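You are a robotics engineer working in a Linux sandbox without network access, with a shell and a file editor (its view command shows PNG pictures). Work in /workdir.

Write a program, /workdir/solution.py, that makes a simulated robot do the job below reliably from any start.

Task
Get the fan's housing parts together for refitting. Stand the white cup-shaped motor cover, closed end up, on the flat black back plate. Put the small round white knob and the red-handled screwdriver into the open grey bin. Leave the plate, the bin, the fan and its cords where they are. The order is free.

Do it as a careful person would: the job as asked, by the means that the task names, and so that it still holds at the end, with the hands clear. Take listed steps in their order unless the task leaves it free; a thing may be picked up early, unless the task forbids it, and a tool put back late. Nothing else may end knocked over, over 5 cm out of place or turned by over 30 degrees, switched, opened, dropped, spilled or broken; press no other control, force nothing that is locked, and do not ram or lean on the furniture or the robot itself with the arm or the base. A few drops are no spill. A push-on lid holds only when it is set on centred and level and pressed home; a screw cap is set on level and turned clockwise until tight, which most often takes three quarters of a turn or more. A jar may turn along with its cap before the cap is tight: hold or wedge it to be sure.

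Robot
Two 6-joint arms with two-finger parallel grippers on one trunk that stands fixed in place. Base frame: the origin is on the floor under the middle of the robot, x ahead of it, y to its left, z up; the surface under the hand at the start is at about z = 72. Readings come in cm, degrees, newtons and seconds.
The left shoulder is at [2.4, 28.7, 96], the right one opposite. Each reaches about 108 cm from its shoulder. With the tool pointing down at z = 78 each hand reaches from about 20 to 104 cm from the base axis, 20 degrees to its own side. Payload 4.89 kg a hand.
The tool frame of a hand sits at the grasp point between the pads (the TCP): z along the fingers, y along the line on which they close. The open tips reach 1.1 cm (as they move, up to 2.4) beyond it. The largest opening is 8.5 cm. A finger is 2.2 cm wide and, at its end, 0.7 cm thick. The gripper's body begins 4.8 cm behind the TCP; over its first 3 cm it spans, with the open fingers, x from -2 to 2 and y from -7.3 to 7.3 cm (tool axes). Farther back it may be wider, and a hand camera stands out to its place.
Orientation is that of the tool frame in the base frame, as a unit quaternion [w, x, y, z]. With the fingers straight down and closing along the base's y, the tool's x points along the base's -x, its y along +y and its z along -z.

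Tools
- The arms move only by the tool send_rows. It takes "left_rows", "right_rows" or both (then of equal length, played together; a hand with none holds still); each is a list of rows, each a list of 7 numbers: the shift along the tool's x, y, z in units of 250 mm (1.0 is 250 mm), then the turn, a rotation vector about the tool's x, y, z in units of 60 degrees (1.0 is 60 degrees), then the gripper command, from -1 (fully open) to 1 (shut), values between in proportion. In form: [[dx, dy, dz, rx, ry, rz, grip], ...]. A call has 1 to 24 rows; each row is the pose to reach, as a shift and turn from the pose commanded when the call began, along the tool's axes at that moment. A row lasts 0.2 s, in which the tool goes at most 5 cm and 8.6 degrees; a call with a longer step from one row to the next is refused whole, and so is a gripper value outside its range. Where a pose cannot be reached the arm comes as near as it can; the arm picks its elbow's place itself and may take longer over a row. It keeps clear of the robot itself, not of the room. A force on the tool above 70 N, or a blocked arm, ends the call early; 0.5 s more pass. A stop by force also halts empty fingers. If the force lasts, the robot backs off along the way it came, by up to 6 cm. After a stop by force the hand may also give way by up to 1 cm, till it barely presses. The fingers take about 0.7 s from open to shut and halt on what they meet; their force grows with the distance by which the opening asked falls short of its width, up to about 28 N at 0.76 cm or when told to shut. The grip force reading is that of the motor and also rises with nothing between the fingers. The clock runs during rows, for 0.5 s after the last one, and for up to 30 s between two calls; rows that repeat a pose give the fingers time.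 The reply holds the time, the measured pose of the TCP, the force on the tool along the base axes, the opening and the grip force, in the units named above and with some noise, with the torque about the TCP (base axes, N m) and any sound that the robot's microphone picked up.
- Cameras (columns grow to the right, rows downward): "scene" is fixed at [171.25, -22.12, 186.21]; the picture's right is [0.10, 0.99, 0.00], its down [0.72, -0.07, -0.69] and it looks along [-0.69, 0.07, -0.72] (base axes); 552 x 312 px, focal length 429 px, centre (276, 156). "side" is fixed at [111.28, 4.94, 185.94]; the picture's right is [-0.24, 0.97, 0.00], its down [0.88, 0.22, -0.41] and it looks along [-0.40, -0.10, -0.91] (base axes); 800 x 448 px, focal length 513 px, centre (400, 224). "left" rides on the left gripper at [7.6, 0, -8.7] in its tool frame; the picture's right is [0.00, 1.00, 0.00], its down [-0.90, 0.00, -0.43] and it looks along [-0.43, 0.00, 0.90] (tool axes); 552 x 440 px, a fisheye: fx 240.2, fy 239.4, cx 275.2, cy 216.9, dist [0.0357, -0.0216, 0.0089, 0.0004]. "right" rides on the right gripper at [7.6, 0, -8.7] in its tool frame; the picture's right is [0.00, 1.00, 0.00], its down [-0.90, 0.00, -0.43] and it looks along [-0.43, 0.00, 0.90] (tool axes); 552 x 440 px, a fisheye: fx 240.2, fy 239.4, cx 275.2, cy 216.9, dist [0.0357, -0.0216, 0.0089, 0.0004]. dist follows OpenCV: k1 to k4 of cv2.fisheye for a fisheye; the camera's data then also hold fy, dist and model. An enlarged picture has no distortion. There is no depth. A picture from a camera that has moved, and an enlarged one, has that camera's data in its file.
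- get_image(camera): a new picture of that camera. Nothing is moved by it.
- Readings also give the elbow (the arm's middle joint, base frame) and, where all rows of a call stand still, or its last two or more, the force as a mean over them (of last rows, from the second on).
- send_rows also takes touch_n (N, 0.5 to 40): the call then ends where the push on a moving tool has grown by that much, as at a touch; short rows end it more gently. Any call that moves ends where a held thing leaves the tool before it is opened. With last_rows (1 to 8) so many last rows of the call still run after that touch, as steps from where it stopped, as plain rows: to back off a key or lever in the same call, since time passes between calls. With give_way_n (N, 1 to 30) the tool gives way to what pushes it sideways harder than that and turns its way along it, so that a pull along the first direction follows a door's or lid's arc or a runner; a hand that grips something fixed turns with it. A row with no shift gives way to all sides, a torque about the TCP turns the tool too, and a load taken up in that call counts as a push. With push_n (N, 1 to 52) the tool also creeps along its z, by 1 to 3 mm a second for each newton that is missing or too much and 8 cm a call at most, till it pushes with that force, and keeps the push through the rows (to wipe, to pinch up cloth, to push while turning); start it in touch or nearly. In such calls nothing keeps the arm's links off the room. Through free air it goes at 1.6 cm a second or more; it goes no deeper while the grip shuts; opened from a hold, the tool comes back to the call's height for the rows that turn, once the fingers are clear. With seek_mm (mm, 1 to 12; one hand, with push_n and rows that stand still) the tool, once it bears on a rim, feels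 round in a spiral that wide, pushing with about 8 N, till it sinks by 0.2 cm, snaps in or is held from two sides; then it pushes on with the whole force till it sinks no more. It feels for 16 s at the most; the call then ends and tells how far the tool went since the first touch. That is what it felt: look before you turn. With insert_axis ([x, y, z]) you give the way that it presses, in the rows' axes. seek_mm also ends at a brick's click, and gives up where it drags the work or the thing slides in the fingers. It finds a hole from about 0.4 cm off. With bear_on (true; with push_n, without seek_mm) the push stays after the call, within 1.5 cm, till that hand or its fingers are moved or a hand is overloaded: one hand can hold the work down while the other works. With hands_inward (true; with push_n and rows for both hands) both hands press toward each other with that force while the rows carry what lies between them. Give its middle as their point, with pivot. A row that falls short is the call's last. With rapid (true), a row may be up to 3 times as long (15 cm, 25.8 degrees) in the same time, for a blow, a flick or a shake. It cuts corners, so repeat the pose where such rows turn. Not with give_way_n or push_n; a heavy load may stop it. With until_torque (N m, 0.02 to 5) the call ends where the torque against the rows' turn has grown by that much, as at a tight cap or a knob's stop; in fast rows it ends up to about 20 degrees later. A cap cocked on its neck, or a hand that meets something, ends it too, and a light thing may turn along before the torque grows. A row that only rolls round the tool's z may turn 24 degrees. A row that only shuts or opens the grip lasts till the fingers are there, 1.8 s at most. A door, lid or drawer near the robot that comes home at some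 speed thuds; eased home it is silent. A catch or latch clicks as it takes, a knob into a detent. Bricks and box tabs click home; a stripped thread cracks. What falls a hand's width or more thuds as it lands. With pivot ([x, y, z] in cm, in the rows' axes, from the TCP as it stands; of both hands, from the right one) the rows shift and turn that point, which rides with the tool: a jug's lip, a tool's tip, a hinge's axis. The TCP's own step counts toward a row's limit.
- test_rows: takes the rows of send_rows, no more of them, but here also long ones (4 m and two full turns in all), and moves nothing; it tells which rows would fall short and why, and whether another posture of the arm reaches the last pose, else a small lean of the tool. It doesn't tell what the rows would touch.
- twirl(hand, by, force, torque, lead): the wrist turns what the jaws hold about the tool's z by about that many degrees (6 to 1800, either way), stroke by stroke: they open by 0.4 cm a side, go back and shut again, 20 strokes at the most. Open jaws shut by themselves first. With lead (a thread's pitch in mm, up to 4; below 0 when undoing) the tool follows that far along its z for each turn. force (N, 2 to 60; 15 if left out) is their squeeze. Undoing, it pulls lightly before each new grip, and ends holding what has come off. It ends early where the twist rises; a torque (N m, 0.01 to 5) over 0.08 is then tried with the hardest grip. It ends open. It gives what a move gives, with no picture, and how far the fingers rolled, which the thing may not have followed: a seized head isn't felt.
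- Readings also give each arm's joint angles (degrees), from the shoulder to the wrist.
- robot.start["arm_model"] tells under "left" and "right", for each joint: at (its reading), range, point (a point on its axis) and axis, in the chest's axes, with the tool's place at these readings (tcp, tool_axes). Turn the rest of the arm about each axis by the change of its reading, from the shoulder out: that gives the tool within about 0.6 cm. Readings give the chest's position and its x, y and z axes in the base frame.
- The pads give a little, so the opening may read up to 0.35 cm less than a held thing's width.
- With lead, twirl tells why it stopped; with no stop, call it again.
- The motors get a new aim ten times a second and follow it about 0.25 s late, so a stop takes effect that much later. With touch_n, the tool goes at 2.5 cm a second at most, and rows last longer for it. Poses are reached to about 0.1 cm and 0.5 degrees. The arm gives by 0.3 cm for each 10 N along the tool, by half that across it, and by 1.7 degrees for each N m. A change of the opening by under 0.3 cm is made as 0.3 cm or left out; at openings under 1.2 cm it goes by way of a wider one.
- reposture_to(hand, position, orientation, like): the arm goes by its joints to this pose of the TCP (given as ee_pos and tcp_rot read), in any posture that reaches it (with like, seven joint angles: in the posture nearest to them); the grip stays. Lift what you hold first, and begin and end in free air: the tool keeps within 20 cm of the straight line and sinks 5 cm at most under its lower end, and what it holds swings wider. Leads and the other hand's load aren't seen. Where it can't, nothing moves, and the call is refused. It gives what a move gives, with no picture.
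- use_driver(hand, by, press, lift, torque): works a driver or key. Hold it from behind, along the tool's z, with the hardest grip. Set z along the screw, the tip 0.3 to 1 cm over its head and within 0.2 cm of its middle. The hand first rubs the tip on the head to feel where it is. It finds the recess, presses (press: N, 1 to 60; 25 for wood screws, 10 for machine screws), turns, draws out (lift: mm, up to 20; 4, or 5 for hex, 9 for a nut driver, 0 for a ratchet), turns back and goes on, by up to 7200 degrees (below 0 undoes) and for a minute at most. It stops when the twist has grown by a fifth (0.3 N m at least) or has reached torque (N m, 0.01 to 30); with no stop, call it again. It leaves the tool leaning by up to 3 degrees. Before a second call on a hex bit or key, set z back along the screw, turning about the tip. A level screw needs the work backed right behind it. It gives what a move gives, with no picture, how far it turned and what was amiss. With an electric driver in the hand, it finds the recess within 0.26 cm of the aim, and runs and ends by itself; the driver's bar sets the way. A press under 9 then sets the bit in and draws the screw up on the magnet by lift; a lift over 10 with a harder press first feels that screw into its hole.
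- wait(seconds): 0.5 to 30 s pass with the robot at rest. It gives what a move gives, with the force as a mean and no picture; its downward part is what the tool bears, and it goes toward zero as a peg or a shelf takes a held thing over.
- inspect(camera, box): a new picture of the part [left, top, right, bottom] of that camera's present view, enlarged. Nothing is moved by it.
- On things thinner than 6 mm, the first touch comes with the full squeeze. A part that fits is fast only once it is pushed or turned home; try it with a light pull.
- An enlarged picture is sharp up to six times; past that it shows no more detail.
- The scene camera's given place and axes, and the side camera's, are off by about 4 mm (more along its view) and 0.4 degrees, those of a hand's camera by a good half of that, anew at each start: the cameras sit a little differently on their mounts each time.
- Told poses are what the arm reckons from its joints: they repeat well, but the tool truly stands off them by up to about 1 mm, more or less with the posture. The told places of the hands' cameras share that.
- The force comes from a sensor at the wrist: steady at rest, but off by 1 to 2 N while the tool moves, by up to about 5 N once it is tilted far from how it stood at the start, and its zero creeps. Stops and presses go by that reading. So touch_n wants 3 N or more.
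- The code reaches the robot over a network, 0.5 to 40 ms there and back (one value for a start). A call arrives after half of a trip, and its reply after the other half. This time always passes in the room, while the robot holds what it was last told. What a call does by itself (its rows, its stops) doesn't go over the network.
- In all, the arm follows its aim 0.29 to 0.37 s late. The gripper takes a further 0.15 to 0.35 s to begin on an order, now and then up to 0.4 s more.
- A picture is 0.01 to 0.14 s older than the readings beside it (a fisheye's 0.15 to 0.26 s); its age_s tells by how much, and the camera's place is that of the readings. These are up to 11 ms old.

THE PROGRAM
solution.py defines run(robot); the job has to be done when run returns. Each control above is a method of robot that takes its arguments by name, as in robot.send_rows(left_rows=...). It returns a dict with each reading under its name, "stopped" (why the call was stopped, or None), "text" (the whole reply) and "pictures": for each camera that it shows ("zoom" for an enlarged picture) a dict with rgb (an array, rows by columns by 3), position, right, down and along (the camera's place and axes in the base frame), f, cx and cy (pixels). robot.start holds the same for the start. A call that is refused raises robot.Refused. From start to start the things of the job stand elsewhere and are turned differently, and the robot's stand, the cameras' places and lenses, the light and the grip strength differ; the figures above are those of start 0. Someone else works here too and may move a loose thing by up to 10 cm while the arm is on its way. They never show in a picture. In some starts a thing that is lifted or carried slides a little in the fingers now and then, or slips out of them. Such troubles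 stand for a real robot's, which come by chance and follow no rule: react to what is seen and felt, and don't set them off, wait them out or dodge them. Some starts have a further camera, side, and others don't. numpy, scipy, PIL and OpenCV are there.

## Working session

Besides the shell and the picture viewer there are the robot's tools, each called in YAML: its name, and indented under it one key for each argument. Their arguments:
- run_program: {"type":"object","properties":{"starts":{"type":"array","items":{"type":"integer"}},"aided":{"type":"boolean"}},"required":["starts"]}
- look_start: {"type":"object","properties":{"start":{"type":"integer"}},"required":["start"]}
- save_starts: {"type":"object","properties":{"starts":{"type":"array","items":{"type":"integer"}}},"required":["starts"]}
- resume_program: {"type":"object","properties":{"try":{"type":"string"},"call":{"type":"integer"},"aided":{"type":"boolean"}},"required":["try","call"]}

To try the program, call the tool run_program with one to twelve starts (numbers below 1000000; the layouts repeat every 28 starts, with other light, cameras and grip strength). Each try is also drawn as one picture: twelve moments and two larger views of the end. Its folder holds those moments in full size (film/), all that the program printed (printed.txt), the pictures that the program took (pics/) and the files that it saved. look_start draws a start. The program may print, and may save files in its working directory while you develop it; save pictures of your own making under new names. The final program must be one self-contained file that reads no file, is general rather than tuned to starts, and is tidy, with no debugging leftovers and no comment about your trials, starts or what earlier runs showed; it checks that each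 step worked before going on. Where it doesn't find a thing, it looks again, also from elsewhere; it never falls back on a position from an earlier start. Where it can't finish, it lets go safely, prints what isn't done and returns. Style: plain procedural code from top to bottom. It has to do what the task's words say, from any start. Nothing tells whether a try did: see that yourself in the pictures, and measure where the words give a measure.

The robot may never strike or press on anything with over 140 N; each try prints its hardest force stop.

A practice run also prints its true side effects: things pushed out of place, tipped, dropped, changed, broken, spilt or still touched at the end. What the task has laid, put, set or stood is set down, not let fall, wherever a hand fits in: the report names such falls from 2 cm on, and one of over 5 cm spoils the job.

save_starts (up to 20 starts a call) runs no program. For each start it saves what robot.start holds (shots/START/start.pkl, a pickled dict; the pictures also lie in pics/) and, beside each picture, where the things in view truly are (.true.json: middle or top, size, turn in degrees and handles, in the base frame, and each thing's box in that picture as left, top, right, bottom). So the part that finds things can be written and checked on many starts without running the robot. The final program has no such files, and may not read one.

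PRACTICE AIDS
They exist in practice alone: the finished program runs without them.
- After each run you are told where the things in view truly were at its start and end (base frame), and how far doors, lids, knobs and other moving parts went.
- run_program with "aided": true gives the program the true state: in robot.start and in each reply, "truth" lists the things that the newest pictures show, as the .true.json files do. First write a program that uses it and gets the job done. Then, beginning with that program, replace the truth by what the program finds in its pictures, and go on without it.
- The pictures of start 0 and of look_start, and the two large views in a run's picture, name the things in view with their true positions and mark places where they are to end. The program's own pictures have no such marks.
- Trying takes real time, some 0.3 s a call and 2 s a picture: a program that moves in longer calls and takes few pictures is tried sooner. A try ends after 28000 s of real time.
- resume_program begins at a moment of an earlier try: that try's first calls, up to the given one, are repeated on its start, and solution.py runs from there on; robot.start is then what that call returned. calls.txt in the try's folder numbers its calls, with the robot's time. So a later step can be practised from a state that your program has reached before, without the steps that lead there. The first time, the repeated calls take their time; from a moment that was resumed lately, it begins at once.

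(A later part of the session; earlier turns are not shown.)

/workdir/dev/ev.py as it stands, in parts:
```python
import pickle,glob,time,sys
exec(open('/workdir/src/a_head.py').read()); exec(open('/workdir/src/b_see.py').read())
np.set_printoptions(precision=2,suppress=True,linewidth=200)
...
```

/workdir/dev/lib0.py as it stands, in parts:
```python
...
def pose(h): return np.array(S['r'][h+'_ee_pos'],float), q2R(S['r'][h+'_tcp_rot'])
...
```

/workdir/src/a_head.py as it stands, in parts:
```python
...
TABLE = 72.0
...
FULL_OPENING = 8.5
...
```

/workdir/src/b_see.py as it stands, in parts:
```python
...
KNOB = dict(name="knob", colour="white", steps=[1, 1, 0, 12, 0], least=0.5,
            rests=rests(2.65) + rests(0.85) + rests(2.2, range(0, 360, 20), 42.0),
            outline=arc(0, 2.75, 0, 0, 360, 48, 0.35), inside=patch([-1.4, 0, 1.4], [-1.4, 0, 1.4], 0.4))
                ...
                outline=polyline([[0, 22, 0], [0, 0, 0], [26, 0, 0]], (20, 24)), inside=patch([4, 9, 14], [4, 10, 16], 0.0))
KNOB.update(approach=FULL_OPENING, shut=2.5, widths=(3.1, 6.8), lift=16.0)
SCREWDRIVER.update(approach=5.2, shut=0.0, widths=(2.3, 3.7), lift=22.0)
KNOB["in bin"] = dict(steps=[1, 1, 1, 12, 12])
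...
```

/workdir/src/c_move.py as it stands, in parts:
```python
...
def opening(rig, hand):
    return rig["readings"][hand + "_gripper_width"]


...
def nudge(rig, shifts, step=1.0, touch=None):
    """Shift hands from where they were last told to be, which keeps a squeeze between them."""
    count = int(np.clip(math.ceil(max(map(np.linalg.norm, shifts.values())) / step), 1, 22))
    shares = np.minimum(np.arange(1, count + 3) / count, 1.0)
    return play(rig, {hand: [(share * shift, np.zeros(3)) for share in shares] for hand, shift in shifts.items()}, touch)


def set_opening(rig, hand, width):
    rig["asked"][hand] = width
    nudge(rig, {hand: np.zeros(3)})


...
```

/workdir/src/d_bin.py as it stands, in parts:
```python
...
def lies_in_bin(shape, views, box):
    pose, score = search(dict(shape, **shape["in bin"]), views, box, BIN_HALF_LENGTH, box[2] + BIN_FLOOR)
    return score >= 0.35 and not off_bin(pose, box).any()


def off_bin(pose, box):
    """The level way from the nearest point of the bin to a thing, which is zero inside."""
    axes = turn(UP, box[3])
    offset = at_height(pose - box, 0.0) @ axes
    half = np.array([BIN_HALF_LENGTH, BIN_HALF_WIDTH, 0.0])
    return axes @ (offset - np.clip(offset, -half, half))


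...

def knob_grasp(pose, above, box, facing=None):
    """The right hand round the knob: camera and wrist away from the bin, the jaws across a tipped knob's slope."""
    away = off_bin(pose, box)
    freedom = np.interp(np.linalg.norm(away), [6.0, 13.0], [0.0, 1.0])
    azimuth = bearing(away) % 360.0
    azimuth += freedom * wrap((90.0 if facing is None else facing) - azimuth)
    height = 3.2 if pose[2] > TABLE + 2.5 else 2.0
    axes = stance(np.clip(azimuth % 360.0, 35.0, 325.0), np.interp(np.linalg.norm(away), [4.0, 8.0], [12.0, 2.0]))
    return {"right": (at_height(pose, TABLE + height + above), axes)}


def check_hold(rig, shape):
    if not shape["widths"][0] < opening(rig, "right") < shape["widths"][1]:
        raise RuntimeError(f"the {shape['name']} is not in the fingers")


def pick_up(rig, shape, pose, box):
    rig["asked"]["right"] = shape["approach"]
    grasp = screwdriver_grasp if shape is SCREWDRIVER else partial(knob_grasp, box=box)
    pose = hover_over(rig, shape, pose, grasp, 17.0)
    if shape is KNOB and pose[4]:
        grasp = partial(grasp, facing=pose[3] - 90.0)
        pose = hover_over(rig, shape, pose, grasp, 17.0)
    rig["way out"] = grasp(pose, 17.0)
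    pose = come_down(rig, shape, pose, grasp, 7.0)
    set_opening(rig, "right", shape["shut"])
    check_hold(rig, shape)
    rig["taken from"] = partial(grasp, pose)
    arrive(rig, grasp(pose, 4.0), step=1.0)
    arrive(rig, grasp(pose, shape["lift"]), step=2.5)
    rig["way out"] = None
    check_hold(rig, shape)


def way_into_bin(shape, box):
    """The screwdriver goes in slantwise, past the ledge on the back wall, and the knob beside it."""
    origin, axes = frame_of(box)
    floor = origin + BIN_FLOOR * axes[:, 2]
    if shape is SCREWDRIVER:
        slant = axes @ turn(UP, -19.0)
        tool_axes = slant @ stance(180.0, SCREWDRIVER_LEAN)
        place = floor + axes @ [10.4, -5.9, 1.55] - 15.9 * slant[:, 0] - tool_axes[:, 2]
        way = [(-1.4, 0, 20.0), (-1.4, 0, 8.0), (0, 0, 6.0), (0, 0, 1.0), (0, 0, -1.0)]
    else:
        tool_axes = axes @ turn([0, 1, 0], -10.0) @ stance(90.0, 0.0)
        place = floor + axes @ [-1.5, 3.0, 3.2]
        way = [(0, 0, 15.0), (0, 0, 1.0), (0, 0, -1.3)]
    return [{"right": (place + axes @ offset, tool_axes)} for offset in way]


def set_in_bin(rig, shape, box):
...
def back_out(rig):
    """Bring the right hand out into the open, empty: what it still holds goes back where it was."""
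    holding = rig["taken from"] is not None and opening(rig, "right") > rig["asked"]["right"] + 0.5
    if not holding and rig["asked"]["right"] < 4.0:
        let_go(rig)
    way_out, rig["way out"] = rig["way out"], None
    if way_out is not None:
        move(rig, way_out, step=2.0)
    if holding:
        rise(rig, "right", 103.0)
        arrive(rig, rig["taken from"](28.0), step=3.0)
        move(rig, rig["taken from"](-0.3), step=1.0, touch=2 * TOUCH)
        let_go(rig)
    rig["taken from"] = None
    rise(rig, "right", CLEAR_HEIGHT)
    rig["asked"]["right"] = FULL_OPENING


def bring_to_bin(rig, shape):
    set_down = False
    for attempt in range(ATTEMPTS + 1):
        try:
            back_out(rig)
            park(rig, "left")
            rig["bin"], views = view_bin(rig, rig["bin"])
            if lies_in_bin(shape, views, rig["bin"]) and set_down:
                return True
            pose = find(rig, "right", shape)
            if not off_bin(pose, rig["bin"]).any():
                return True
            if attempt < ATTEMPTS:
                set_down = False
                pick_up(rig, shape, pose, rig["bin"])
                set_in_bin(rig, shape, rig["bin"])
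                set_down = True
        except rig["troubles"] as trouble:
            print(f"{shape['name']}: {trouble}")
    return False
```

```bash
cd /workdir; cp -r src src_v3; python - <<'E'
import re
p='src/d_bin.py'; s=open(p).read()
s=s.replace("return score >= 0.35 and not off_bin(pose, box).any()","return score >= 0.42 and not off_bin(pose, box).any()")
s=s.replace('''    height = 3.2 if pose[2] > TABLE + 2.5 else 2.0
''','''    height = 3.6 if stem_up(pose) else 2.0
''')
s=s.replace('''def knob_grasp(''','''def stem_up(knob):
    return knob[2] < TABLE + 1.0


def knob_grasp(''')
s=s.replace('''def check_hold(rig, shape):
    if not shape["widths"][0] < opening(rig, "right") < shape["widths"][1]:
''','''def holds(rig):
    return rig["taken from"] is not None and opening(rig, "right") > rig["asked"]["right"] + 0.4


def check_hold(rig, shape):
    if not holds(rig) or opening(rig, "right") > shape["widest"]:
''')
s=s.replace('''    set_opening(rig, "right", shape["shut"])
    check_hold(rig, shape)
    rig["taken from"] = partial(grasp, pose)
''','''    rig["taken from"] = partial(grasp, pose)
    set_opening(rig, "right", 2.5 if shape is KNOB and not stem_up(pose) else 0.0)
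    check_hold(rig, shape)
''')
s=s.replace("way = [(-1.4, 0, 20.0), (-1.4, 0, 8.0)","way = [(-1.4, 0, 18.0), (-1.4, 0, 8.0)")
s=s.replace('''[-1.5, 3.0, 3.2]
        way = [(0, 0, 15.0), (0, 0, 1.0), (0, 0, -1.3)]''','''[-1.5, 3.0, 2.3]
        way = [(0, 0, 15.0), (0, 0, 2.3), (0, 0, -1.0)]''')
s=s.replace('''    holding = rig["taken from"] is not None and opening(rig, "right") > rig["asked"]["right"] + 0.5
''','''    if rig["taken from"] is not None:
        nudge(rig, {"right": np.zeros(3)})
    holding = holds(rig)
''')
s=s.replace('''    set_down = False
    for attempt''','''    carried = False
    for attempt''')
s=s.replace('''if lies_in_bin(shape, views, rig["bin"]) and set_down:''','''if carried and lies_in_bin(shape, views, rig["bin"]):''')
s=s.replace('''                set_down = False
                pick_up(rig, shape, pose, rig["bin"])
                set_in_bin(rig, shape, rig["bin"])
                set_down = True
''','''                pick_up(rig, shape, pose, rig["bin"])
                carried = True
                set_in_bin(rig, shape, rig["bin"])
''')
open(p,'w').write(s)
p='src/b_see.py'; s=open(p).read()
s=s.replace("KNOB.update(approach=FULL_OPENING, shut=2.5, widths=(3.1, 6.8), lift=16.0)","KNOB.update(approach=FULL_OPENING, widest=6.8, lift=16.0)")
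s=s.replace("SCREWDRIVER.update(approach=5.2, shut=0.0, widths=(2.3, 3.7), lift=22.0)","SCREWDRIVER.update(approach=5.2, widest=3.7, lift=20.0)")
open(p,'w').write(s)
E
grep -n "shut\|widths" src/*.py; dev/mk.sh
```

```text
910 solution.py
```

```bash
cd /workdir; python - <<'E'
p='src/d_bin.py'; s=open(p).read()
s=s.replace("way = [(-1.4, 0, 18.0), (-1.4, 0, 8.0)","way = [(-1.4, 0, 20.0), (-1.4, 0, 8.0)")
s=s.replace('''    if not holds(rig) or opening(rig, "right") > shape["widest"]:''','''    if not (holds(rig) and shape["widths"][0] < opening(rig, "right") < shape["widths"][1]):''')
open(p,'w').write(s)
p='src/b_see.py'; s=open(p).read()
s=s.replace("widest=6.8, lift=16.0","widths=(0.4, 6.8), lift=16.0")
s=s.replace("widest=3.7, lift=20.0","widths=(2.3, 3.7), lift=22.0")
open(p,'w').write(s)
E
dev/mk.sh
```

```text
910 solution.py
```

run_program:
  starts: [13,54,52,44,51,0]
  aided: true

```text
start 13: the program ran to its end; ended at 252 s after 126 calls; force stops 0; side effects: none; picture: runs/021_start13/film.png
truly, at the start (base frame, cm): motor cover middle [68.6, 39.6, 79.3], turned -33.0 degrees; back plate middle [64.6, -12.7, 72.4], turned -92.0 degrees; speed knob middle [67.8, -28.5, 73.7], turned -162.0 degrees; parts bin middle [72.4, -45.1, 78.7], turned -89.0 degrees; cross-head screwdriver middle [102.5, -24.4, 73.3], turned 93.0 degrees
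truly, at the end (base frame, cm): motor cover middle [58.4, -12.5, 79.8], turned -37.0 degrees; back plate middle [64.6, -12.7, 72.4], turned -92.0 degrees; speed knob middle [71.3, -41.1, 74.3], turned -177.0 degrees; parts bin middle [72.3, -44.8, 78.6], turned -89.0 degrees; cross-head screwdriver middle [72.7, -47.2, 74.0], turned 72.0 degrees
truly, parts that move: fan base turns from -8 (shut) to 25 (open) degrees: 0 at the start, 0 to 0 on the way, 0 at the end; fan rotor turns from 0 (shut) to 360 (open) degrees: 0 at the start, 0 to 0 on the way, 0 at the end; swivel neck turns from -40 (shut) to 40 (open) degrees: -24.6 at the start, -24.6 to -24.6 on the way, -24.6 at the end
Done.

start 54: the program ran to its end; ended at 247 s after 130 calls; force stops 0; side effects: none; picture: runs/021_start54/film.png
truly, at the start (base frame, cm): motor cover middle [72.5, 53.2, 79.3], turned -111.0 degrees; back plate middle [72.0, 11.0, 72.4], turned 0.0 degrees; speed knob middle [68.6, -10.4, 73.7], turned 153.0 degrees; parts bin middle [72.4, -30.1, 78.7], turned -89.0 degrees; cross-head screwdriver middle [102.5, -9.4, 73.3], turned 93.0 degrees
truly, at the end (base frame, cm): motor cover middle [72.1, 5.0, 79.8], turned -117.0 degrees; back plate middle [72.0, 11.0, 72.4], turned 0.0 degrees; speed knob middle [69.7, -26.4, 74.3], turned 160.0 degrees; parts bin middle [72.3, -29.7, 78.6], turned -89.0 degrees; cross-head screwdriver middle [72.6, -32.2, 74.0], turned 72.0 degrees
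truly, parts that move: fan rotor turns from 0 (shut) to 360 (open) degrees: 0 at the start, 0 to 0 on the way, 0 at the end; fan base turns from -8 (shut) to 25 (open) degrees: 0 at the start, 0 to 0 on the way, 0 at the end; swivel neck turns from -40 (shut) to 40 (open) degrees: -24.6 at the start, -24.6 to -24.6 on the way, -24.6 at the end
Done.

start 52: the program ran to its end; ended at 217 s after 117 calls; force stops 0; side effects: none; picture: runs/021_start52/film.png
truly, at the start (base frame, cm): motor cover middle [65.6, 31.5, 79.3], turned -87.0 degrees; back plate middle [62.2, 4.6, 72.4], turned 2.0 degrees; speed knob middle [56.3, -15.5, 73.7], turned -170.0 degrees; parts bin middle [67.4, -40.1, 78.7], turned -89.0 degrees; cross-head screwdriver middle [97.5, -19.4, 73.3], turned 93.0 degrees
truly, at the end (base frame, cm): motor cover middle [62.3, -2.0, 79.8], turned -88.0 degrees; back plate middle [62.2, 4.6, 72.4], turned 2.0 degrees; speed knob middle [66.1, -36.8, 74.6], turned -169.0 degrees; parts bin middle [67.6, -40.0, 78.6], turned -89.0 degrees; cross-head screwdriver middle [67.8, -42.3, 73.9], turned 71.0 degrees
truly, parts that move: fan rotor turns from 0 (shut) to 360 (open) degrees: 0 at the start, 0 to 0 on the way, 0 at the end; fan base turns from -8 (shut) to 25 (open) degrees: 0 at the start, 0 to 0 on the way, 0 at the end; swivel neck turns from -40 (shut) to 40 (open) degrees: -24.6 at the start, -24.6 to -24.6 on the way, -24.6 at the end; clamp screw turns from 0 (shut) to 1440 (open) degrees: 720 at the start, 720 to 720 on the way, 720 at the end
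Done.

start 44: the program ran to its end; ended at 462 s after 207 calls; force stops 0; side effects: none; picture: runs/021_start44/film.png
truly, at the start (base frame, cm): motor cover middle [61.0, 24.0, 79.3], turned -65.0 degrees; back plate middle [43.1, -0.9, 72.4], turned 3.0 degrees; speed knob middle [43.0, -20.9, 73.7], turned -3.0 degrees; parts bin middle [57.4, -40.1, 78.7], turned -89.0 degrees; cross-head screwdriver middle [87.5, -19.4, 73.3], turned 93.0 degrees; pivot bolt middle [73.3, 3.9, 72.5], turned -93.0 degrees; front guard middle [94.3, 7.9, 93.0], turned 18.0 degrees
truly, at the end (base frame, cm): motor cover middle [58.8, 2.5, 79.3], turned -56.0 degrees; back plate middle [43.1, -0.9, 72.4], turned 3.0 degrees; speed knob middle [56.5, -36.0, 74.4], turned -16.0 degrees; parts bin middle [57.4, -39.8, 78.6], turned -89.0 degrees; cross-head screwdriver middle [57.4, -42.0, 74.0], turned 72.0 degrees
truly, parts that move: fan rotor turns from 0 (shut) to 360 (open) degrees: 0 at the start, 0 to 0 on the way, 0 at the end; fan base turns from -8 (shut) to 25 (open) degrees: 0 at the start, 0 to 0 on the way, 0 at the end; swivel neck turns from -40 (shut) to 40 (open) degrees: -24.6 at the start, -24.6 to -24.6 on the way, -24.6 at the end; clamp screw turns from 0 (shut) to 1440 (open) degrees: 720 at the start, 720 to 720 on the way, 720 at the end
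knob: the knob is nowhere in sight
knob: the knob is nowhere in sight
knob: the knob is nowhere in sight
knob: the knob is nowhere in sight
motor cover: the motor cover is not where it was
motor cover: the motor cover is not where it was
motor cover: the motor cover is not where it was
motor cover: the motor cover is not where it was
motor cover: the motor cover is not where it was
motor cover: the motor cover is not where it was
Not done: motor cover

start 51: the program ran to its end; ended at 379 s after 187 calls; force stops 0; side effects: speed knob on the floor; picture: runs/021_start51/film.png
truly, at the start (base frame, cm): motor cover middle [58.8, 51.6, 79.3], turned -79.0 degrees; back plate middle [48.3, 5.1, 72.4], turned 58.0 degrees; speed knob middle [47.1, -13.1, 73.7], turned 33.0 degrees; parts bin middle [57.4, -30.1, 78.7], turned -89.0 degrees; cross-head screwdriver middle [87.5, -9.4, 73.3], turned 93.0 degrees; front guard middle [94.3, 17.9, 93.0], turned 18.0 degrees
truly, at the end (base frame, cm): motor cover middle [53.7, 1.5, 79.8], turned -81.0 degrees; back plate middle [48.3, 5.1, 72.4], turned 58.0 degrees; speed knob middle [36.3, -38.1, 1.7], turned -66.0 degrees; parts bin middle [57.5, -30.0, 78.6], turned -89.0 degrees; cross-head screwdriver middle [57.7, -32.2, 73.9], turned 72.0 degrees
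truly, parts that move: fan base turns from -8 (shut) to 25 (open) degrees: 0 at the start, 0 to 0 on the way, 0 at the end; fan rotor turns from 0 (shut) to 360 (open) degrees: 0 at the start, 0 to 0 on the way, 0 at the end; swivel neck turns from -40 (shut) to 40 (open) degrees: -24.6 at the start, -24.6 to -24.6 on the way, -24.6 at the end
knob: stopped in row 6 (right hand): the held thing left the tool; the commanded pose is now the measured one
knob: the knob is nowhere in sight
knob: the knob is nowhere in sight
knob: the knob is nowhere in sight
knob: the knob is nowhere in sight
knob: the knob is nowhere in sight
Not done: knob

start 0: the program ran to its end; ended at 330 s after 163 calls; force stops 0; side effects: none; picture: runs/021_start0/film.png
truly, at the start (base frame, cm): motor cover middle [63.3, 28.6, 79.3], turned -35.0 degrees; back plate middle [65.6, 1.2, 72.4], turned 150.0 degrees; speed knob middle [68.9, -24.8, 73.7], turned -43.0 degrees; parts bin middle [67.4, -45.1, 78.7], turned -89.0 degrees; cross-head screwdriver middle [97.5, -24.4, 73.3], turned 93.0 degrees
truly, at the end (base frame, cm): motor cover middle [68.7, 6.2, 79.8], turned -39.0 degrees; back plate middle [65.6, 1.2, 72.4], turned 150.0 degrees; speed knob middle [66.0, -41.8, 74.5], turned -44.0 degrees; parts bin middle [67.4, -44.9, 78.6], turned -89.0 degrees; cross-head screwdriver middle [67.6, -47.1, 74.0], turned 71.0 degrees
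truly, parts that move: fan base turns from -8 (shut) to 25 (open) degrees: 0 at the start, 0 to 0 on the way, 0 at the end; fan rotor turns from 0 (shut) to 360 (open) degrees: 0 at the start, 0 to 0 on the way, 0 at the end; swivel neck turns from -40 (shut) to 40 (open) degrees: -24.6 at the start, -24.6 to -24.6 on the way, -24.6 at the end
motor cover: the motor cover is not where it was
motor cover: stopped in row 2 (left hand): the force on the tool changed by as much as was asked; the commanded pose now lies on the row's line, as far along as the tool got
Done.
```

```bash
cd /workdir; sed -n 30,62p runs/021_start51/trace.txt | cut -c1-220; echo ======; sed -n '30,400p' runs/021_start44/trace.txt | cut -c1-200
```

```text
      see#37 screwdriver [52.9 -30.9 74.4 342.0 0.0] score 0.60 err [-0.09 -0.19 0.10 0.00 0.00] 0.3s
60.9 bring_to_bin/view_bin R[65.5 -29.8 98.9] F[0.7 -0.1 0.2] w8.52 
62.8 bring_to_bin/view_bin R[49.4 -30.0 101.0] F[0.5 0.3 0.7] w8.52 
      see#42 bin [57.4 -29.8 72.3 0.9 3.0] score 0.58 err [-0.09 -0.14 -0.05 -0.12 0.05] 3.4s
66.1 bring_to_bin/find R[52.0 -26.0 112.1] F[0.1 0.2 0.1] w8.52 
      see#45 knob [47.0 -12.8 72.8 -3.3 0.0] score 0.78 err [-0.06 0.32 -1.75 -3.30 0.00] 6.9s
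72.9 pick_up/hover_over R[47.1 -12.8 92.5] F[0.5 0.4 0.5] w8.52 
      see#48 knob [46.9 -13.0 74.7 6.7 0.0] score 0.71 err [-0.16 0.07 0.05 6.75 0.00] 0.6s
78.9 come_down/arrive R[46.9 -13.0 81.0] F[0.2 0.0 0.7] w8.52 
      see#51 knob [47.0 -13.0 74.7 3.3 0.0] score 0.75 err [-0.12 0.15 0.05 3.30 0.00] 0.4s
82.5 come_down/arrive R[47.0 -12.9 75.0] F[0.5 -0.2 0.5] w8.52 
83.7 pick_up/come_down R[47.0 -12.9 74.0] F[0.4 -0.1 1.3] w8.52 
85.6 pick_up/set_opening R[47.0 -12.9 74.0] F[0.4 -0.1 1.0] w6.16 
87.2 pick_up/arrive R[47.0 -13.0 78.0] F[0.7 0.0 -0.2] w6.16 
88.9 pick_up/arrive R[46.9 -12.9 90.0] F[0.5 -0.2 0.1] w2.44 stopped in row 6 (right hand): the held thing left the tool; the commanded pose is now the measured one
90.1 bring_to_bin/back_out R[46.9 -12.9 90.0] F[0.3 0.3 -0.2] w2.44 
91.8 let_go/set_opening R[46.9 -12.9 90.0] F[0.4 -0.4 -0.6] w3.76 
92.8 bring_to_bin/back_out R[46.9 -13.0 91.0] F[0.3 -0.3 0.2] w3.76 
94.0 back_out/rise R[46.9 -12.9 94.0] F[0.1 0.1 0.0] w3.76 
97.5 bring_to_bin/view_bin R[65.4 -29.7 99.1] F[0.3 0.1 0.6] w8.52 
99.4 bring_to_bin/view_bin R[49.4 -29.9 101.0] F[1.2 -0.1 -0.3] w8.52 
      see#65 bin [57.4 -29.8 72.3 0.9 2.9] score 0.54 err [-0.10 -0.14 -0.05 -0.12 -0.10] 1.9s
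102.7 bring_to_bin/find R[52.0 -25.9 112.0] F[-0.1 0.0 -0.2] w8.52 
      see#68 knob [90.3 -8.5 74.7 -1.6 0.0] score 0.39 err [53.96 29.60 73.85 -1.65 0.00] 3.3s
107.7 bring_to_bin/find R[52.0 -40.0 110.0] F[0.0 -0.2 0.4] w8.52 
      see#71 knob [58.9 -44.8 74.7 2.5 0.0] score 0.35 err [22.64 -6.75 73.85 2.55 0.00] 3.9s
114.1 bring_to_bin/find R[50.2 -10.0 110.0] F[0.2 0.0 0.5] w8.52 
      see#74 knob [50.3 -17.8 74.2 175.9 42.0] score 0.43 err [14.00 20.26 73.40 175.85 42.00] 3.2s
119.4 bring_to_bin/find R[66.0 -24.1 108.0] F[0.2 0.0 0.3] w8.52 
      see#77 knob [105.8 -4.5 72.8 4.2 0.0] score 0.35 err [69.53 33.60 72.05 4.20 0.00] 5.2s
124.5 bring_to_bin/find R[61.9 -19.9 102.0] F[0.5 -0.1 0.2] w8.52 
      see#80 knob [61.8 -17.7 74.2 67.8 42.0] score 0.39 err [25.48 20.39 73.40 67.85 42.00] 2.3s
127.9 bring_to_bin/view_bin R[65.4 -29.8 99.0] F[0.1 0.2 -0.4] w8.52 
======
      see#37 screwdriver [52.5 -40.6 73.7 341.7 0.0] score 0.60 err [-0.17 -0.04 -0.55 -0.30 0.00] 0.5s
63.2 bring_to_bin/view_bin R[65.2 -39.7 99.0] F[-0.4 0.2 0.5] w8.5 
65.2 bring_to_bin/view_bin R[49.4 -39.6 101.0] F[0.1 0.0 0.1] w8.5 
      see#42 bin [57.3 -39.7 72.3 0.4 3.2] score 0.55 err [-0.21 0.06 -0.05 -0.56 0.25] 1.7s
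69.0 bring_to_bin/find R[51.9 -26.0 112.0] F[-0.1 -0.1 0.4] w8.5 
      see#45 knob [42.5 -20.9 74.7 6.3 0.0] score 0.58 err [-0.50 0.04 0.05 6.30 0.00] 4.3s
74.1 bring_to_bin/find R[52.0 -40.0 110.1] F[-0.5 0.4 0.4] w8.5 
      see#48 knob [42.5 -20.1 72.8 5.1 0.0] score 0.75 err [-0.50 0.80 -1.75 5.10 0.00] 3.2s
80.6 pick_up/hover_over R[42.6 -20.1 92.5] F[-0.5 0.1 0.6] w8.5 
      see#51 knob [43.0 -20.7 74.7 -8.5 0.0] score 0.73 err [0.05 0.20 0.05 -8.55 0.00] 0.6s
86.8 come_down/arrive R[43.0 -20.6 81.0] F[-0.1 0.6 0.6] w8.5 
      see#54 knob [43.1 -20.7 74.7 -7.6 0.0] score 0.64 err [0.06 0.19 0.05 -7.65 0.00] 0.4s
90.5 come_down/arrive R[43.0 -20.7 75.0] F[-0.2 0.1 0.9] w8.5 
91.8 pick_up/come_down R[43.1 -20.7 74.0] F[-0.2 0.2 0.4] w8.5 
93.7 pick_up/set_opening R[43.0 -20.7 74.0] F[-0.2 0.2 0.5] w6.16 
95.7 pick_up/arrive R[43.1 -20.7 78.0] F[0.0 -0.2 0.1] w6.16 
97.6 pick_up/arrive R[43.0 -20.7 90.0] F[-0.2 0.1 0.2] w6.16 
100.1 set_in_bin/arrive R[55.7 -37.7 90.1] F[-0.3 -0.2 0.3] w6.16 
      held#61 speed knob in tool [-0.16 0.05 0.07] tilt 15
      see#62 bin [57.7 -39.4 72.3 0.7 3.2] score 0.56 err [0.20 0.35 -0.05 -0.31 0.25] 0.4s
106.4 bring_to_bin/set_in_bin R[55.8 -37.0 77.5] F[0.4 0.0 0.4] w6.16 
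108.8 bring_to_bin/set_in_bin R[55.8 -36.9 75.0] F[1.1 -0.1 1.9] w6.16 stopped in row 9 (right hand): the force on the tool changed by as much as was asked; the commanded pose now lies on the row's li
110.5 let_go/set_opening R[55.8 -36.9 75.0] F[0.8 -0.4 0.4] w7.53 
113.1 bring_to_bin/back_out R[55.8 -37.6 90.2] F[0.3 -0.2 -0.3] w7.53 
114.4 back_out/rise R[55.1 -37.9 94.0] F[0.1 -0.5 -0.1] w7.53 
118.3 bring_to_bin/view_bin R[65.3 -39.6 99.0] F[-0.2 0.7 0.0] w8.5 
120.3 bring_to_bin/view_bin R[49.3 -39.8 101.0] F[0.6 0.0 0.2] w8.5 
      see#72 bin [57.1 -39.6 72.3 0.4 1.7] score 0.52 err [-0.29 0.01 -0.05 -0.62 -0.30] 2.1s
      see#73 knob [56.3 -35.6 74.9 149.6 34.8] score 0.41 err [-0.43 -0.12 -0.20 -3.78 -5.20] 1.1s
124.8 bring_to_bin/find R[52.0 -25.9 112.0] F[0.2 -0.2 0.1] w8.5 
      see#76 knob [56.3 -36.5 74.2 325.5 42.0] score 0.44 err [-0.43 -1.02 -0.89 172.12 2.00] 3.6s
129.7 bring_to_bin/find R[52.0 -40.0 110.0] F[0.0 0.5 0.0] w8.5 
      see#79 knob [56.3 -35.7 74.2 158.4 42.0] score 0.50 err [-0.42 -0.20 -0.89 4.97 2.00] 3.1s
135.4 bring_to_bin/find R[50.0 -10.0 110.0] F[0.1 -0.1 0.8] w8.5 
      see#82 knob [72.2 -28.3 74.7 -2.1 0.0] score 0.45 err [15.45 7.20 -0.44 -155.53 -40.00] 3.9s
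140.8 bring_to_bin/find R[66.1 -24.0 108.1] F[0.2 -0.2 0.3] w8.5 
      see#85 knob [61.2 -27.6 74.7 3.7 0.0] score 0.39 err [4.43 7.86 -0.44 -149.68 -40.00] 4.4s
146.2 bring_to_bin/find R[61.9 -20.0 102.0] F[-0.2 0.2 0.0] w8.5 
      see#88 knob [61.7 -27.9 74.2 113.8 42.0] score 0.37 err [4.90 7.57 -0.89 -39.63 2.00] 3.0s
150.7 bring_to_bin/view_bin R[65.2 -39.5 98.9] F[0.0 0.9 0.0] w8.5 
152.7 bring_to_bin/view_bin R[49.1 -39.6 101.0] F[0.4 0.2 0.1] w8.5 
      see#93 bin [57.2 -39.6 72.3 0.2 1.7] score 0.52 err [-0.21 0.01 -0.05 -0.75 -0.30] 2.3s
      see#94 knob [56.3 -35.6 74.8 158.5 35.2] score 0.40 err [-0.42 -0.10 -0.26 5.07 -4.75] 1.3s
157.4 bring_to_bin/find R[52.0 -26.0 111.9] F[0.1 -0.1 0.3] w8.5 
      see#97 knob [56.7 -36.6 74.2 330.8 42.0] score 0.43 err [-0.10 -1.10 -0.89 177.37 2.00] 3.1s
162.2 bring_to_bin/find R[51.9 -40.0 110.1] F[0.3 0.5 0.5] w8.5 
      see#100 knob [56.3 -35.7 74.2 153.8 42.0] score 0.50 err [-0.46 -0.20 -0.89 0.42 2.00] 3.0s
167.8 bring_to_bin/find R[50.1 -9.9 109.9] F[-0.1 0.3 0.3] w8.5 
      see#103 knob [72.3 -27.4 74.2 320.6 42.0] score 0.40 err [15.54 8.07 -0.89 167.17 2.00] 3.4s
173.4 bring_to_bin/find R[66.0 -24.2 108.0] F[-0.5 -0.2 0.1] w8.5 
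      see#106 knob [60.9 -27.8 72.8 -1.8 0.0] score 0.38 err [4.14 7.66 -2.24 -155.23 -40.00] 3.7s
178.9 bring_to_bin/find R[62.0 -20.0 102.0] F[0.1 0.7 0.3] w8.5 
      see#109 knob [61.4 -28.1 72.8 -8.4 0.0] score 0.34 err [4.68 7.40 -2.24 -161.83 -40.00] 2.4s
183.5 bring_to_bin/view_bin R[65.3 -39.6 98.9] F[0.1 0.8 0.2] w8.5 
185.5 bring_to_bin/view_bin R[49.2 -39.6 101.0] F[0.2 0.2 0.4] w8.5 
      see#114 bin [57.2 -39.6 72.3 0.2 1.6] score 0.53 err [-0.20 0.01 -0.05 -0.75 -0.35] 2.0s
      see#115 knob [56.3 -35.6 74.8 -16.7 -36.0] score 0.39 err [-0.45 -0.13 -0.26 -170.08 -76.00] 1.2s
190.3 bring_to_bin/find R[51.9 -26.0 112.1] F[0.2 0.3 -0.1] w8.5 
      see#118 knob [56.5 -36.5 74.2 324.8 42.0] score 0.43 err [-0.25 -1.05 -0.89 171.37 2.00] 3.9s
195.8 bring_to_bin/find R[52.0 -40.0 110.0] F[-0.3 0.6 0.3] w8.5 
      see#121 knob [56.4 -35.7 74.2 157.3 42.0] score 0.49 err [-0.35 -0.20 -0.89 3.82 2.00] 3.2s
201.5 bring_to_bin/find R[49.9 -10.0 110.0] F[0.1 0.1 -0.2] w8.5 
      see#124 knob [67.2 -27.3 72.8 -2.5 0.0] score 0.44 err [10.45 8.16 -2.24 -155.98 -40.00] 3.8s
207.4 bring_to_bin/find R[66.0 -24.1 108.0] F[-0.6 0.3 0.1] w8.5 
      see#127 knob [60.6 -27.7 74.7 4.8 0.0] score 0.37 err [3.82 7.77 -0.44 -148.63 -40.00] 4.2s
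213.1 bring_to_bin/find R[62.0 -19.9 102.0] F[0.2 0.6 0.5] w8.5 
      see#130 knob [63.6 -40.9 72.8 -3.9 0.0] score 0.37 err [6.88 -5.38 -2.24 -157.33 -40.00] 2.6s
217.8 bring_to_bin/view_bin R[65.2 -39.6 98.9] F[0.1 0.7 0.3] w8.5 
219.8 bring_to_bin/view_bin R[49.2 -39.6 101.1] F[0.5 0.6 0.4] w8.5 
      see#135 bin [57.2 -39.6 72.3 0.2 1.6] score 0.52 err [-0.24 -0.01 -0.05 -0.81 -0.35] 1.7s
      see#136 knob [56.4 -35.6 74.9 157.1 35.1] score 0.39 err [-0.40 -0.12 -0.19 3.72 -4.90] 1.1s
224.5 bring_to_bin/find R[51.9 -25.9 111.9] F[0.1 0.3 0.0] w8.5 
      see#139 knob [56.4 -36.5 74.2 327.0 42.0] score 0.44 err [-0.33 -1.05 -0.89 173.62 2.00] 3.6s
229.9 bring_to_bin/find R[52.0 -40.0 110.1] F[0.2 0.7 0.3] w8.5 
      see#142 knob [56.4 -35.7 74.2 158.6 42.0] score 0.49 err [-0.36 -0.20 -0.89 5.17 2.00] 3.9s
236.2 bring_to_bin/find R[50.0 -10.0 109.9] F[0.1 -0.3 0.6] w8.5 
      see#145 knob [87.1 5.0 72.8 -10.6 0.0] score 0.47 err [30.29 40.48 -2.24 -164.08 -40.00] 3.5s
241.9 bring_to_bin/find R[66.1 -24.0 108.0] F[-0.1 0.0 1.0] w8.5 
      see#148 knob [109.4 -24.0 74.2 201.2 42.0] score 0.38 err [52.65 11.47 -0.89 47.77 2.00] 4.2s
247.8 bring_to_bin/find R[61.9 -20.0 102.0] F[0.4 0.5 0.5] w8.5 
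      see#151 knob [61.6 -27.9 74.2 109.5 42.0] score 0.38 err [4.83 7.57 -0.89 -43.98 2.00] 2.4s
252.4 bring_to_bin/view_bin R[65.2 -39.6 99.0] F[-0.1 1.2 0.7] w8.5 
254.4 bring_to_bin/view_bin R[49.2 -39.5 101.0] F[-0.3 0.2 0.5] w8.5 
      see#156 bin [57.1 -39.5 72.3 0.4 1.9] score 0.51 err [-0.26 0.06 -0.05 -0.62 -0.10] 1.7s
      see#157 knob [56.4 -35.5 74.8 155.9 34.5] score 0.39 err [-0.41 -0.07 -0.34 2.52 -5.50] 1.0s
259.0 bring_to_bin/find R[52.0 -26.0 112.0] F[0.2 -0.1 0.5] w8.5 
      see#160 knob [56.5 -36.5 74.2 324.1 42.0] score 0.43 err [-0.30 -1.02 -0.89 170.62 2.00] 3.5s
264.3 bring_to_bin/find R[52.0 -40.0 110.0] F[0.1 1.1 0.5] w8.5 
      see#163 knob [56.3 -35.7 74.2 157.4 42.0] score 0.52 err [-0.42 -0.17 -0.89 4.02 2.00] 3.5s
270.6 bring_to_bin/find R[50.2 -10.1 109.9] F[-0.2 0.4 0.5] w8.5 
      see#166 knob [72.2 -28.4 74.7 -7.5 0.0] score 0.46 err [15.42 7.06 -0.44 -160.93 -40.00] 3.6s
276.4 bring_to_bin/find R[66.0 -24.0 108.0] F[-0.1 -0.1 0.6] w8.5 
      see#169 knob [61.5 -27.8 72.8 11.1 0.0] score 0.38 err [4.79 7.65 -2.24 -142.33 -40.00] 4.0s
282.2 bring_to_bin/find R[62.0 -20.0 102.0] F[-0.5 0.7 0.1] w8.5 
      see#172 knob [63.6 -40.9 72.8 -6.0 0.0] score 0.37 err [6.88 -5.43 -2.24 -159.43 -40.00] 2.3s
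286.5 bring_to_plate/park R[48.1 -30.1 112.0] F[0.2 0.4 0.4] w8.5 
287.8 bring_to_plate/find L[52.0 28.0 112.0] F[-0.1 -0.2 0.3] w8.5 
      see#176 motor cover [60.7 23.8 72.0 0.0 0.0] score 0.60 err [-0.34 -0.18 0.00 0.00 0.00] 0.7s
289.7 view_plate/find L[52.0 28.0 111.9] F[-0.5 -0.5 0.6] w8.5 
      see#179 back plate [43.3 -7.1 72.0 272.4 0.0] score 0.89 err [-0.12 -0.20 0.00 -0.56 0.00] 0.6s
292.7 bring_to_plate/view_plate L[45.7 5.8 104.1] F[-0.8 -0.1 -0.1] w8.5 
      see#182 motor cover [58.4 27.9 72.0 0.0 0.0] score 0.17 err [-2.55 3.89 0.00 0.00 0.00] 0.1s
      see#183 back plate [43.3 -7.1 72.0 272.6 0.0] score 0.83 err [-0.08 -0.15 0.00 -0.38 0.00] 0.2s
295.2 bring_to_plate/view_mattress L[60.6 21.9 104.1] F[0.8 -0.6 0.2] w8.5 
      see#186 mattress [64.4 44.7 72.0 0.0 0.0] score 0.70 0.1s
299.5 bring_to_plate/slide_cover L[59.2 23.5 99.5] F[-0.7 -1.7 -0.5] w8.5 
302.9 slide_cover/arrive L[60.1 29.4 99.5] F[-0.6 -1.4 -0.5] w8.5 
304.0 slide_cover/hover_over L[60.2 29.4 99.6] F[-0.7 -1.5 -0.4] w8.5 
      see#191 motor cover [60.9 23.6 72.0 0.0 0.0] score 0.75 err [-0.05 -0.43 0.00 0.00 0.00] 0.2s
308.5 come_down/arrive L[60.5 29.2 91.5] F[-0.3 -1.3 -0.2] w8.5 
      see#194 motor cover [63.0 28.0 72.0 0.0 0.0] score 0.62 err [-0.30 -0.60 0.00 0.00 0.00] 0.2s
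310.3 bring_to_plate/release_cover L[60.5 29.2 96.0] F[-0.2 -1.7 -0.9] w8.5 
314.2 bring_to_plate/find L[52.0 28.0 112.0] F[0.3 -0.2 0.0] w8.5 
      see#198 motor cover [62.8 28.4 72.0 0.0 0.0] score 0.61 err [-0.51 -0.19 0.00 0.00 0.00] 0.9s
317.5 bring_to_plate/view_plate L[45.6 5.9 104.0] F[-0.7 0.2 -0.1] w8.5 
      see#201 motor cover [61.2 28.7 72.0 0.0 0.0] score 0.09 err [-2.11 0.06 0.00 0.00 0.00] 0.1s
      see#202 back plate [43.3 -7.1 72.0 272.6 0.0] score 0.84 err [-0.10 -0.15 0.00 -0.44 0.00] 0.2s
321.6 bring_to_plate/slide_cover L[61.3 28.1 99.5] F[-0.7 -1.6 -1.0] w8.5 
324.9 slide_cover/arrive L[62.3 33.9 99.4] F[-0.6 -1.4 -1.3] w8.5 
326.0 slide_cover/hover_over L[62.3 34.0 99.5] F[-0.2 -1.5 -0.8] w8.5 
      see#207 motor cover [63.2 28.2 72.0 0.0 0.0] score 0.71 err [-0.14 -0.35 0.00 0.00 0.00] 0.2s
330.4 come_down/arrive L[62.7 33.8 91.5] F[-0.1 -1.1 -0.9] w8.5 
      see#210 motor cover [63.2 28.4 72.0 0.0 0.0] score 0.82 err [-0.10 -0.21 0.00 0.00 0.00] 0.2s
334.4 come_down/arrive L[62.6 34.0 84.5] F[-0.3 -1.3 -0.8] w8.5 
335.9 slide_cover/come_down L[62.7 34.0 83.5] F[0.1 -1.2 -0.7] w8.5 
337.5 slide_cover/arrive L[62.9 32.7 83.5] F[-0.2 -0.2 -1.0] w8.5 
344.5 slide_cover/arrive L[60.2 17.1 83.5] F[-0.7 -0.6 -0.8] w8.5 
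349.5 slide_cover/arrive L[58.3 7.1 83.5] F[-0.3 -0.9 -0.6] w8.5 
351.0 bring_to_plate/slide_cover L[58.2 8.5 83.5] F[-0.4 -1.4 -1.2] w8.5 
353.3 bring_to_plate/release_cover L[58.2 8.6 96.0] F[-0.3 -0.6 -1.3] w8.5 
357.2 bring_to_plate/find L[52.0 28.0 111.9] F[0.7 -0.8 -0.2] w8.5 
      see#220 motor cover [58.5 2.5 72.0 0.0 0.0] score 0.53 err [-0.26 0.05 0.00 0.00 0.00] 0.9s
360.5 bring_to_plate/view_plate L[45.7 5.9 104.0] F[-0.3 -0.3 -0.2] w8.5 
      see#223 motor cover [58.5 2.4 72.0 0.0 0.0] score 0.56 err [-0.30 -0.10 0.00 0.00 0.00] 0.1s
      see#224 back plate [43.3 -7.1 72.0 272.6 0.0] score 0.84 err [-0.10 -0.13 0.00 -0.38 0.00] 0.2s
364.6 bring_to_plate/carry_cover L[59.4 7.8 99.5] F[-0.3 0.5 1.2] w8.5 
368.5 carry_cover/hover_over L[59.4 7.7 99.5] F[0.1 0.7 0.7] w8.5 R[57.3 -3.5 99.5] F[0.5 -0.5 -1.1] w8.5 
      see#229 motor cover [58.5 2.0 72.0 0.0 0.0] score 0.40 err [-0.27 -0.53 0.00 0.00 0.00] 0.5s
373.1 bring_to_plate/park R[48.0 -29.9 112.0] F[0.2 0.7 0.9] w8.5 
377.0 bring_to_plate/find L[52.1 28.0 111.9] F[0.3 -0.2 -0.6] w8.5 
      see#233 motor cover [58.6 2.5 72.0 0.0 0.0] score 0.54 err [-0.22 -0.03 0.00 0.00 0.00] 0.8s
380.1 bring_to_plate/view_plate L[45.6 6.0 104.1] F[-0.5 0.1 -0.4] w8.5 
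      see#236 motor cover [58.5 2.4 72.0 0.0 0.0] score 0.53 err [-0.30 -0.14 0.00 0.00 0.00] 0.2s
      see#237 back plate [43.3 -7.1 72.0 272.6 0.0] score 0.84 err [-0.10 -0.16 0.00 -0.38 0.00] 0.2s
384.2 bring_to_plate/carry_cover L[59.5 7.6 99.5] F[-0.5 0.0 1.3] w8.5 
388.1 carry_cover/hover_over L[59.5 7.6 99.5] F[-0.3 0.6 0.2] w8.5 R[57.3 -3.5 99.5] F[0.3 -0.6 -0.8] w8.5 
      see#242 motor cover [58.5 1.9 72.0 0.0 0.0] score 0.39 err [-0.28 -0.55 0.00 0.00 0.00] 0.4s
392.6 bring_to_plate/park R[48.1 -30.1 112.0] F[0.2 0.4 0.5] w8.5 
396.6 bring_to_plate/find L[52.0 28.0 112.0] F[-0.2 -1.0 0.1] w8.5 
      see#246 motor cover [58.5 2.5 72.0 0.0 0.0] score 0.54 err [-0.26 0.01 0.00 0.00 0.00] 0.9s
399.8 bring_to_plate/view_plate L[45.6 5.9 103.9] F[-0.1 0.2 -0.3] w8.5 
      see#249 motor cover [58.5 2.4 72.0 0.0 0.0] score 0.55 err [-0.30 -0.13 0.00 0.00 0.00] 0.1s
      see#250 back plate [43.3 -7.1 72.0 272.6 0.0] score 0.84 err [-0.10 -0.15 0.00 -0.38 0.00] 0.2s
403.9 bring_to_plate/carry_cover L[59.4 7.7 99.5] F[-0.4 0.9 1.0] w8.5 
407.8 carry_cover/hover_over L[59.4 7.7 99.5] F[-0.4 0.0 0.5] w8.5 R[57.4 -3.5 99.5] F[0.3 -0.5 -1.5] w8.5 
      see#255 motor cover [58.6 2.0 72.0 0.0 0.0] score 0.41 err [-0.24 -0.48 0.00 0.00 0.00] 0.5s
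412.4 bring_to_plate/park R[48.1 -30.0 111.9] F[0.2 0.2 0.4] w8.5 
416.3 bring_to_plate/find L[52.0 28.0 112.0] F[0.4 -0.7 -0.2] w8.5 
      see#259 motor cover [58.5 2.5 72.0 0.0 0.0] score 0.55 err [-0.26 -0.04 0.00 0.00 0.00] 0.8s
419.4 bring_to_plate/view_plate L[45.6 5.9 104.0] F[0.0 -0.6 -0.3] w8.5 
      see#262 motor cover [58.4 2.4 72.0 0.0 0.0] score 0.55 err [-0.39 -0.11 0.00 0.00 0.00] 0.1s
      see#263 back plate [43.3 -7.1 72.0 272.6 0.0] score 0.84 err [-0.14 -0.11 0.00 -0.44 0.00] 0.2s
423.7 bring_to_plate/carry_cover L[59.4 7.7 99.5] F[-0.9 0.4 0.5] w8.5 
427.7 carry_cover/hover_over L[59.4 7.7 99.5] F[-0.7 0.4 0.4] w8.5 R[57.4 -3.5 99.4] F[0.2 -0.7 -1.3] w8.5 
      see#268 motor cover [58.5 2.0 72.0 0.0 0.0] score 0.40 err [-0.27 -0.53 0.00 0.00 0.00] 0.5s
432.2 bring_to_plate/park R[48.0 -30.1 112.1] F[0.7 -0.1 0.4] w8.5 
436.1 bring_to_plate/find L[51.8 27.9 112.0] F[0.0 -0.2 -0.8] w8.5 
      see#272 motor cover [58.5 2.5 72.0 0.0 0.0] score 0.54 err [-0.30 0.01 0.00 0.00 0.00] 0.8s
439.3 bring_to_plate/view_plate L[45.7 6.0 104.0] F[0.0 -0.5 0.3] w8.5 
      see#275 motor cover [58.6 2.4 72.0 0.0 0.0] score 0.56 err [-0.25 -0.11 0.00 0.00 0.00] 0.1s
      see#276 back plate [43.3 -7.1 72.0 272.5 0.0] score 0.83 err [-0.09 -0.16 0.00 -0.50 0.00] 0.2s
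443.4 bring_to_plate/carry_cover L[59.5 7.7 99.5] F[-0.8 0.5 0.6] w8.5 
447.3 carry_cover/hover_over L[59.4 7.7 99.5] F[-0.4 0.4 0.8] w8.5 R[57.5 -3.5 99.4] F[0.4 -0.1 -1.2] w8.5 
      see#281 motor cover [58.5 2.0 72.0 0.0 0.0] score 0.40 err [-0.27 -0.51 0.00 0.00 0.00] 0.5s
451.9 bring_to_plate/park R[48.1 -30.1 112.0] F[0.0 0.5 0.4] w8.5 
455.8 bring_to_plate/find L[51.9 28.0 112.0] F[-0.1 -0.3 -0.7] w8.5 
      see#285 motor cover [58.6 2.4 72.0 0.0 0.0] score 0.54 err [-0.22 -0.06 0.00 0.00 0.00] 0.8s
458.9 bring_to_plate/view_plate L[45.7 5.9 103.9] F[-0.7 -0.2 0.1] w8.5 
      see#288 motor cover [58.5 2.4 72.0 0.0 0.0] score 0.55 err [-0.34 -0.12 0.00 0.00 0.00] 0.1s
      see#289 back plate [43.3 -7.1 72.0 272.6 0.0] score 0.84 err [-0.14 -0.16 0.00 -0.38 0.00] 0.1s
461.6 run/park L[48.1 30.0 112.1] F[-0.7 -0.6 0.3] w8.5 
```

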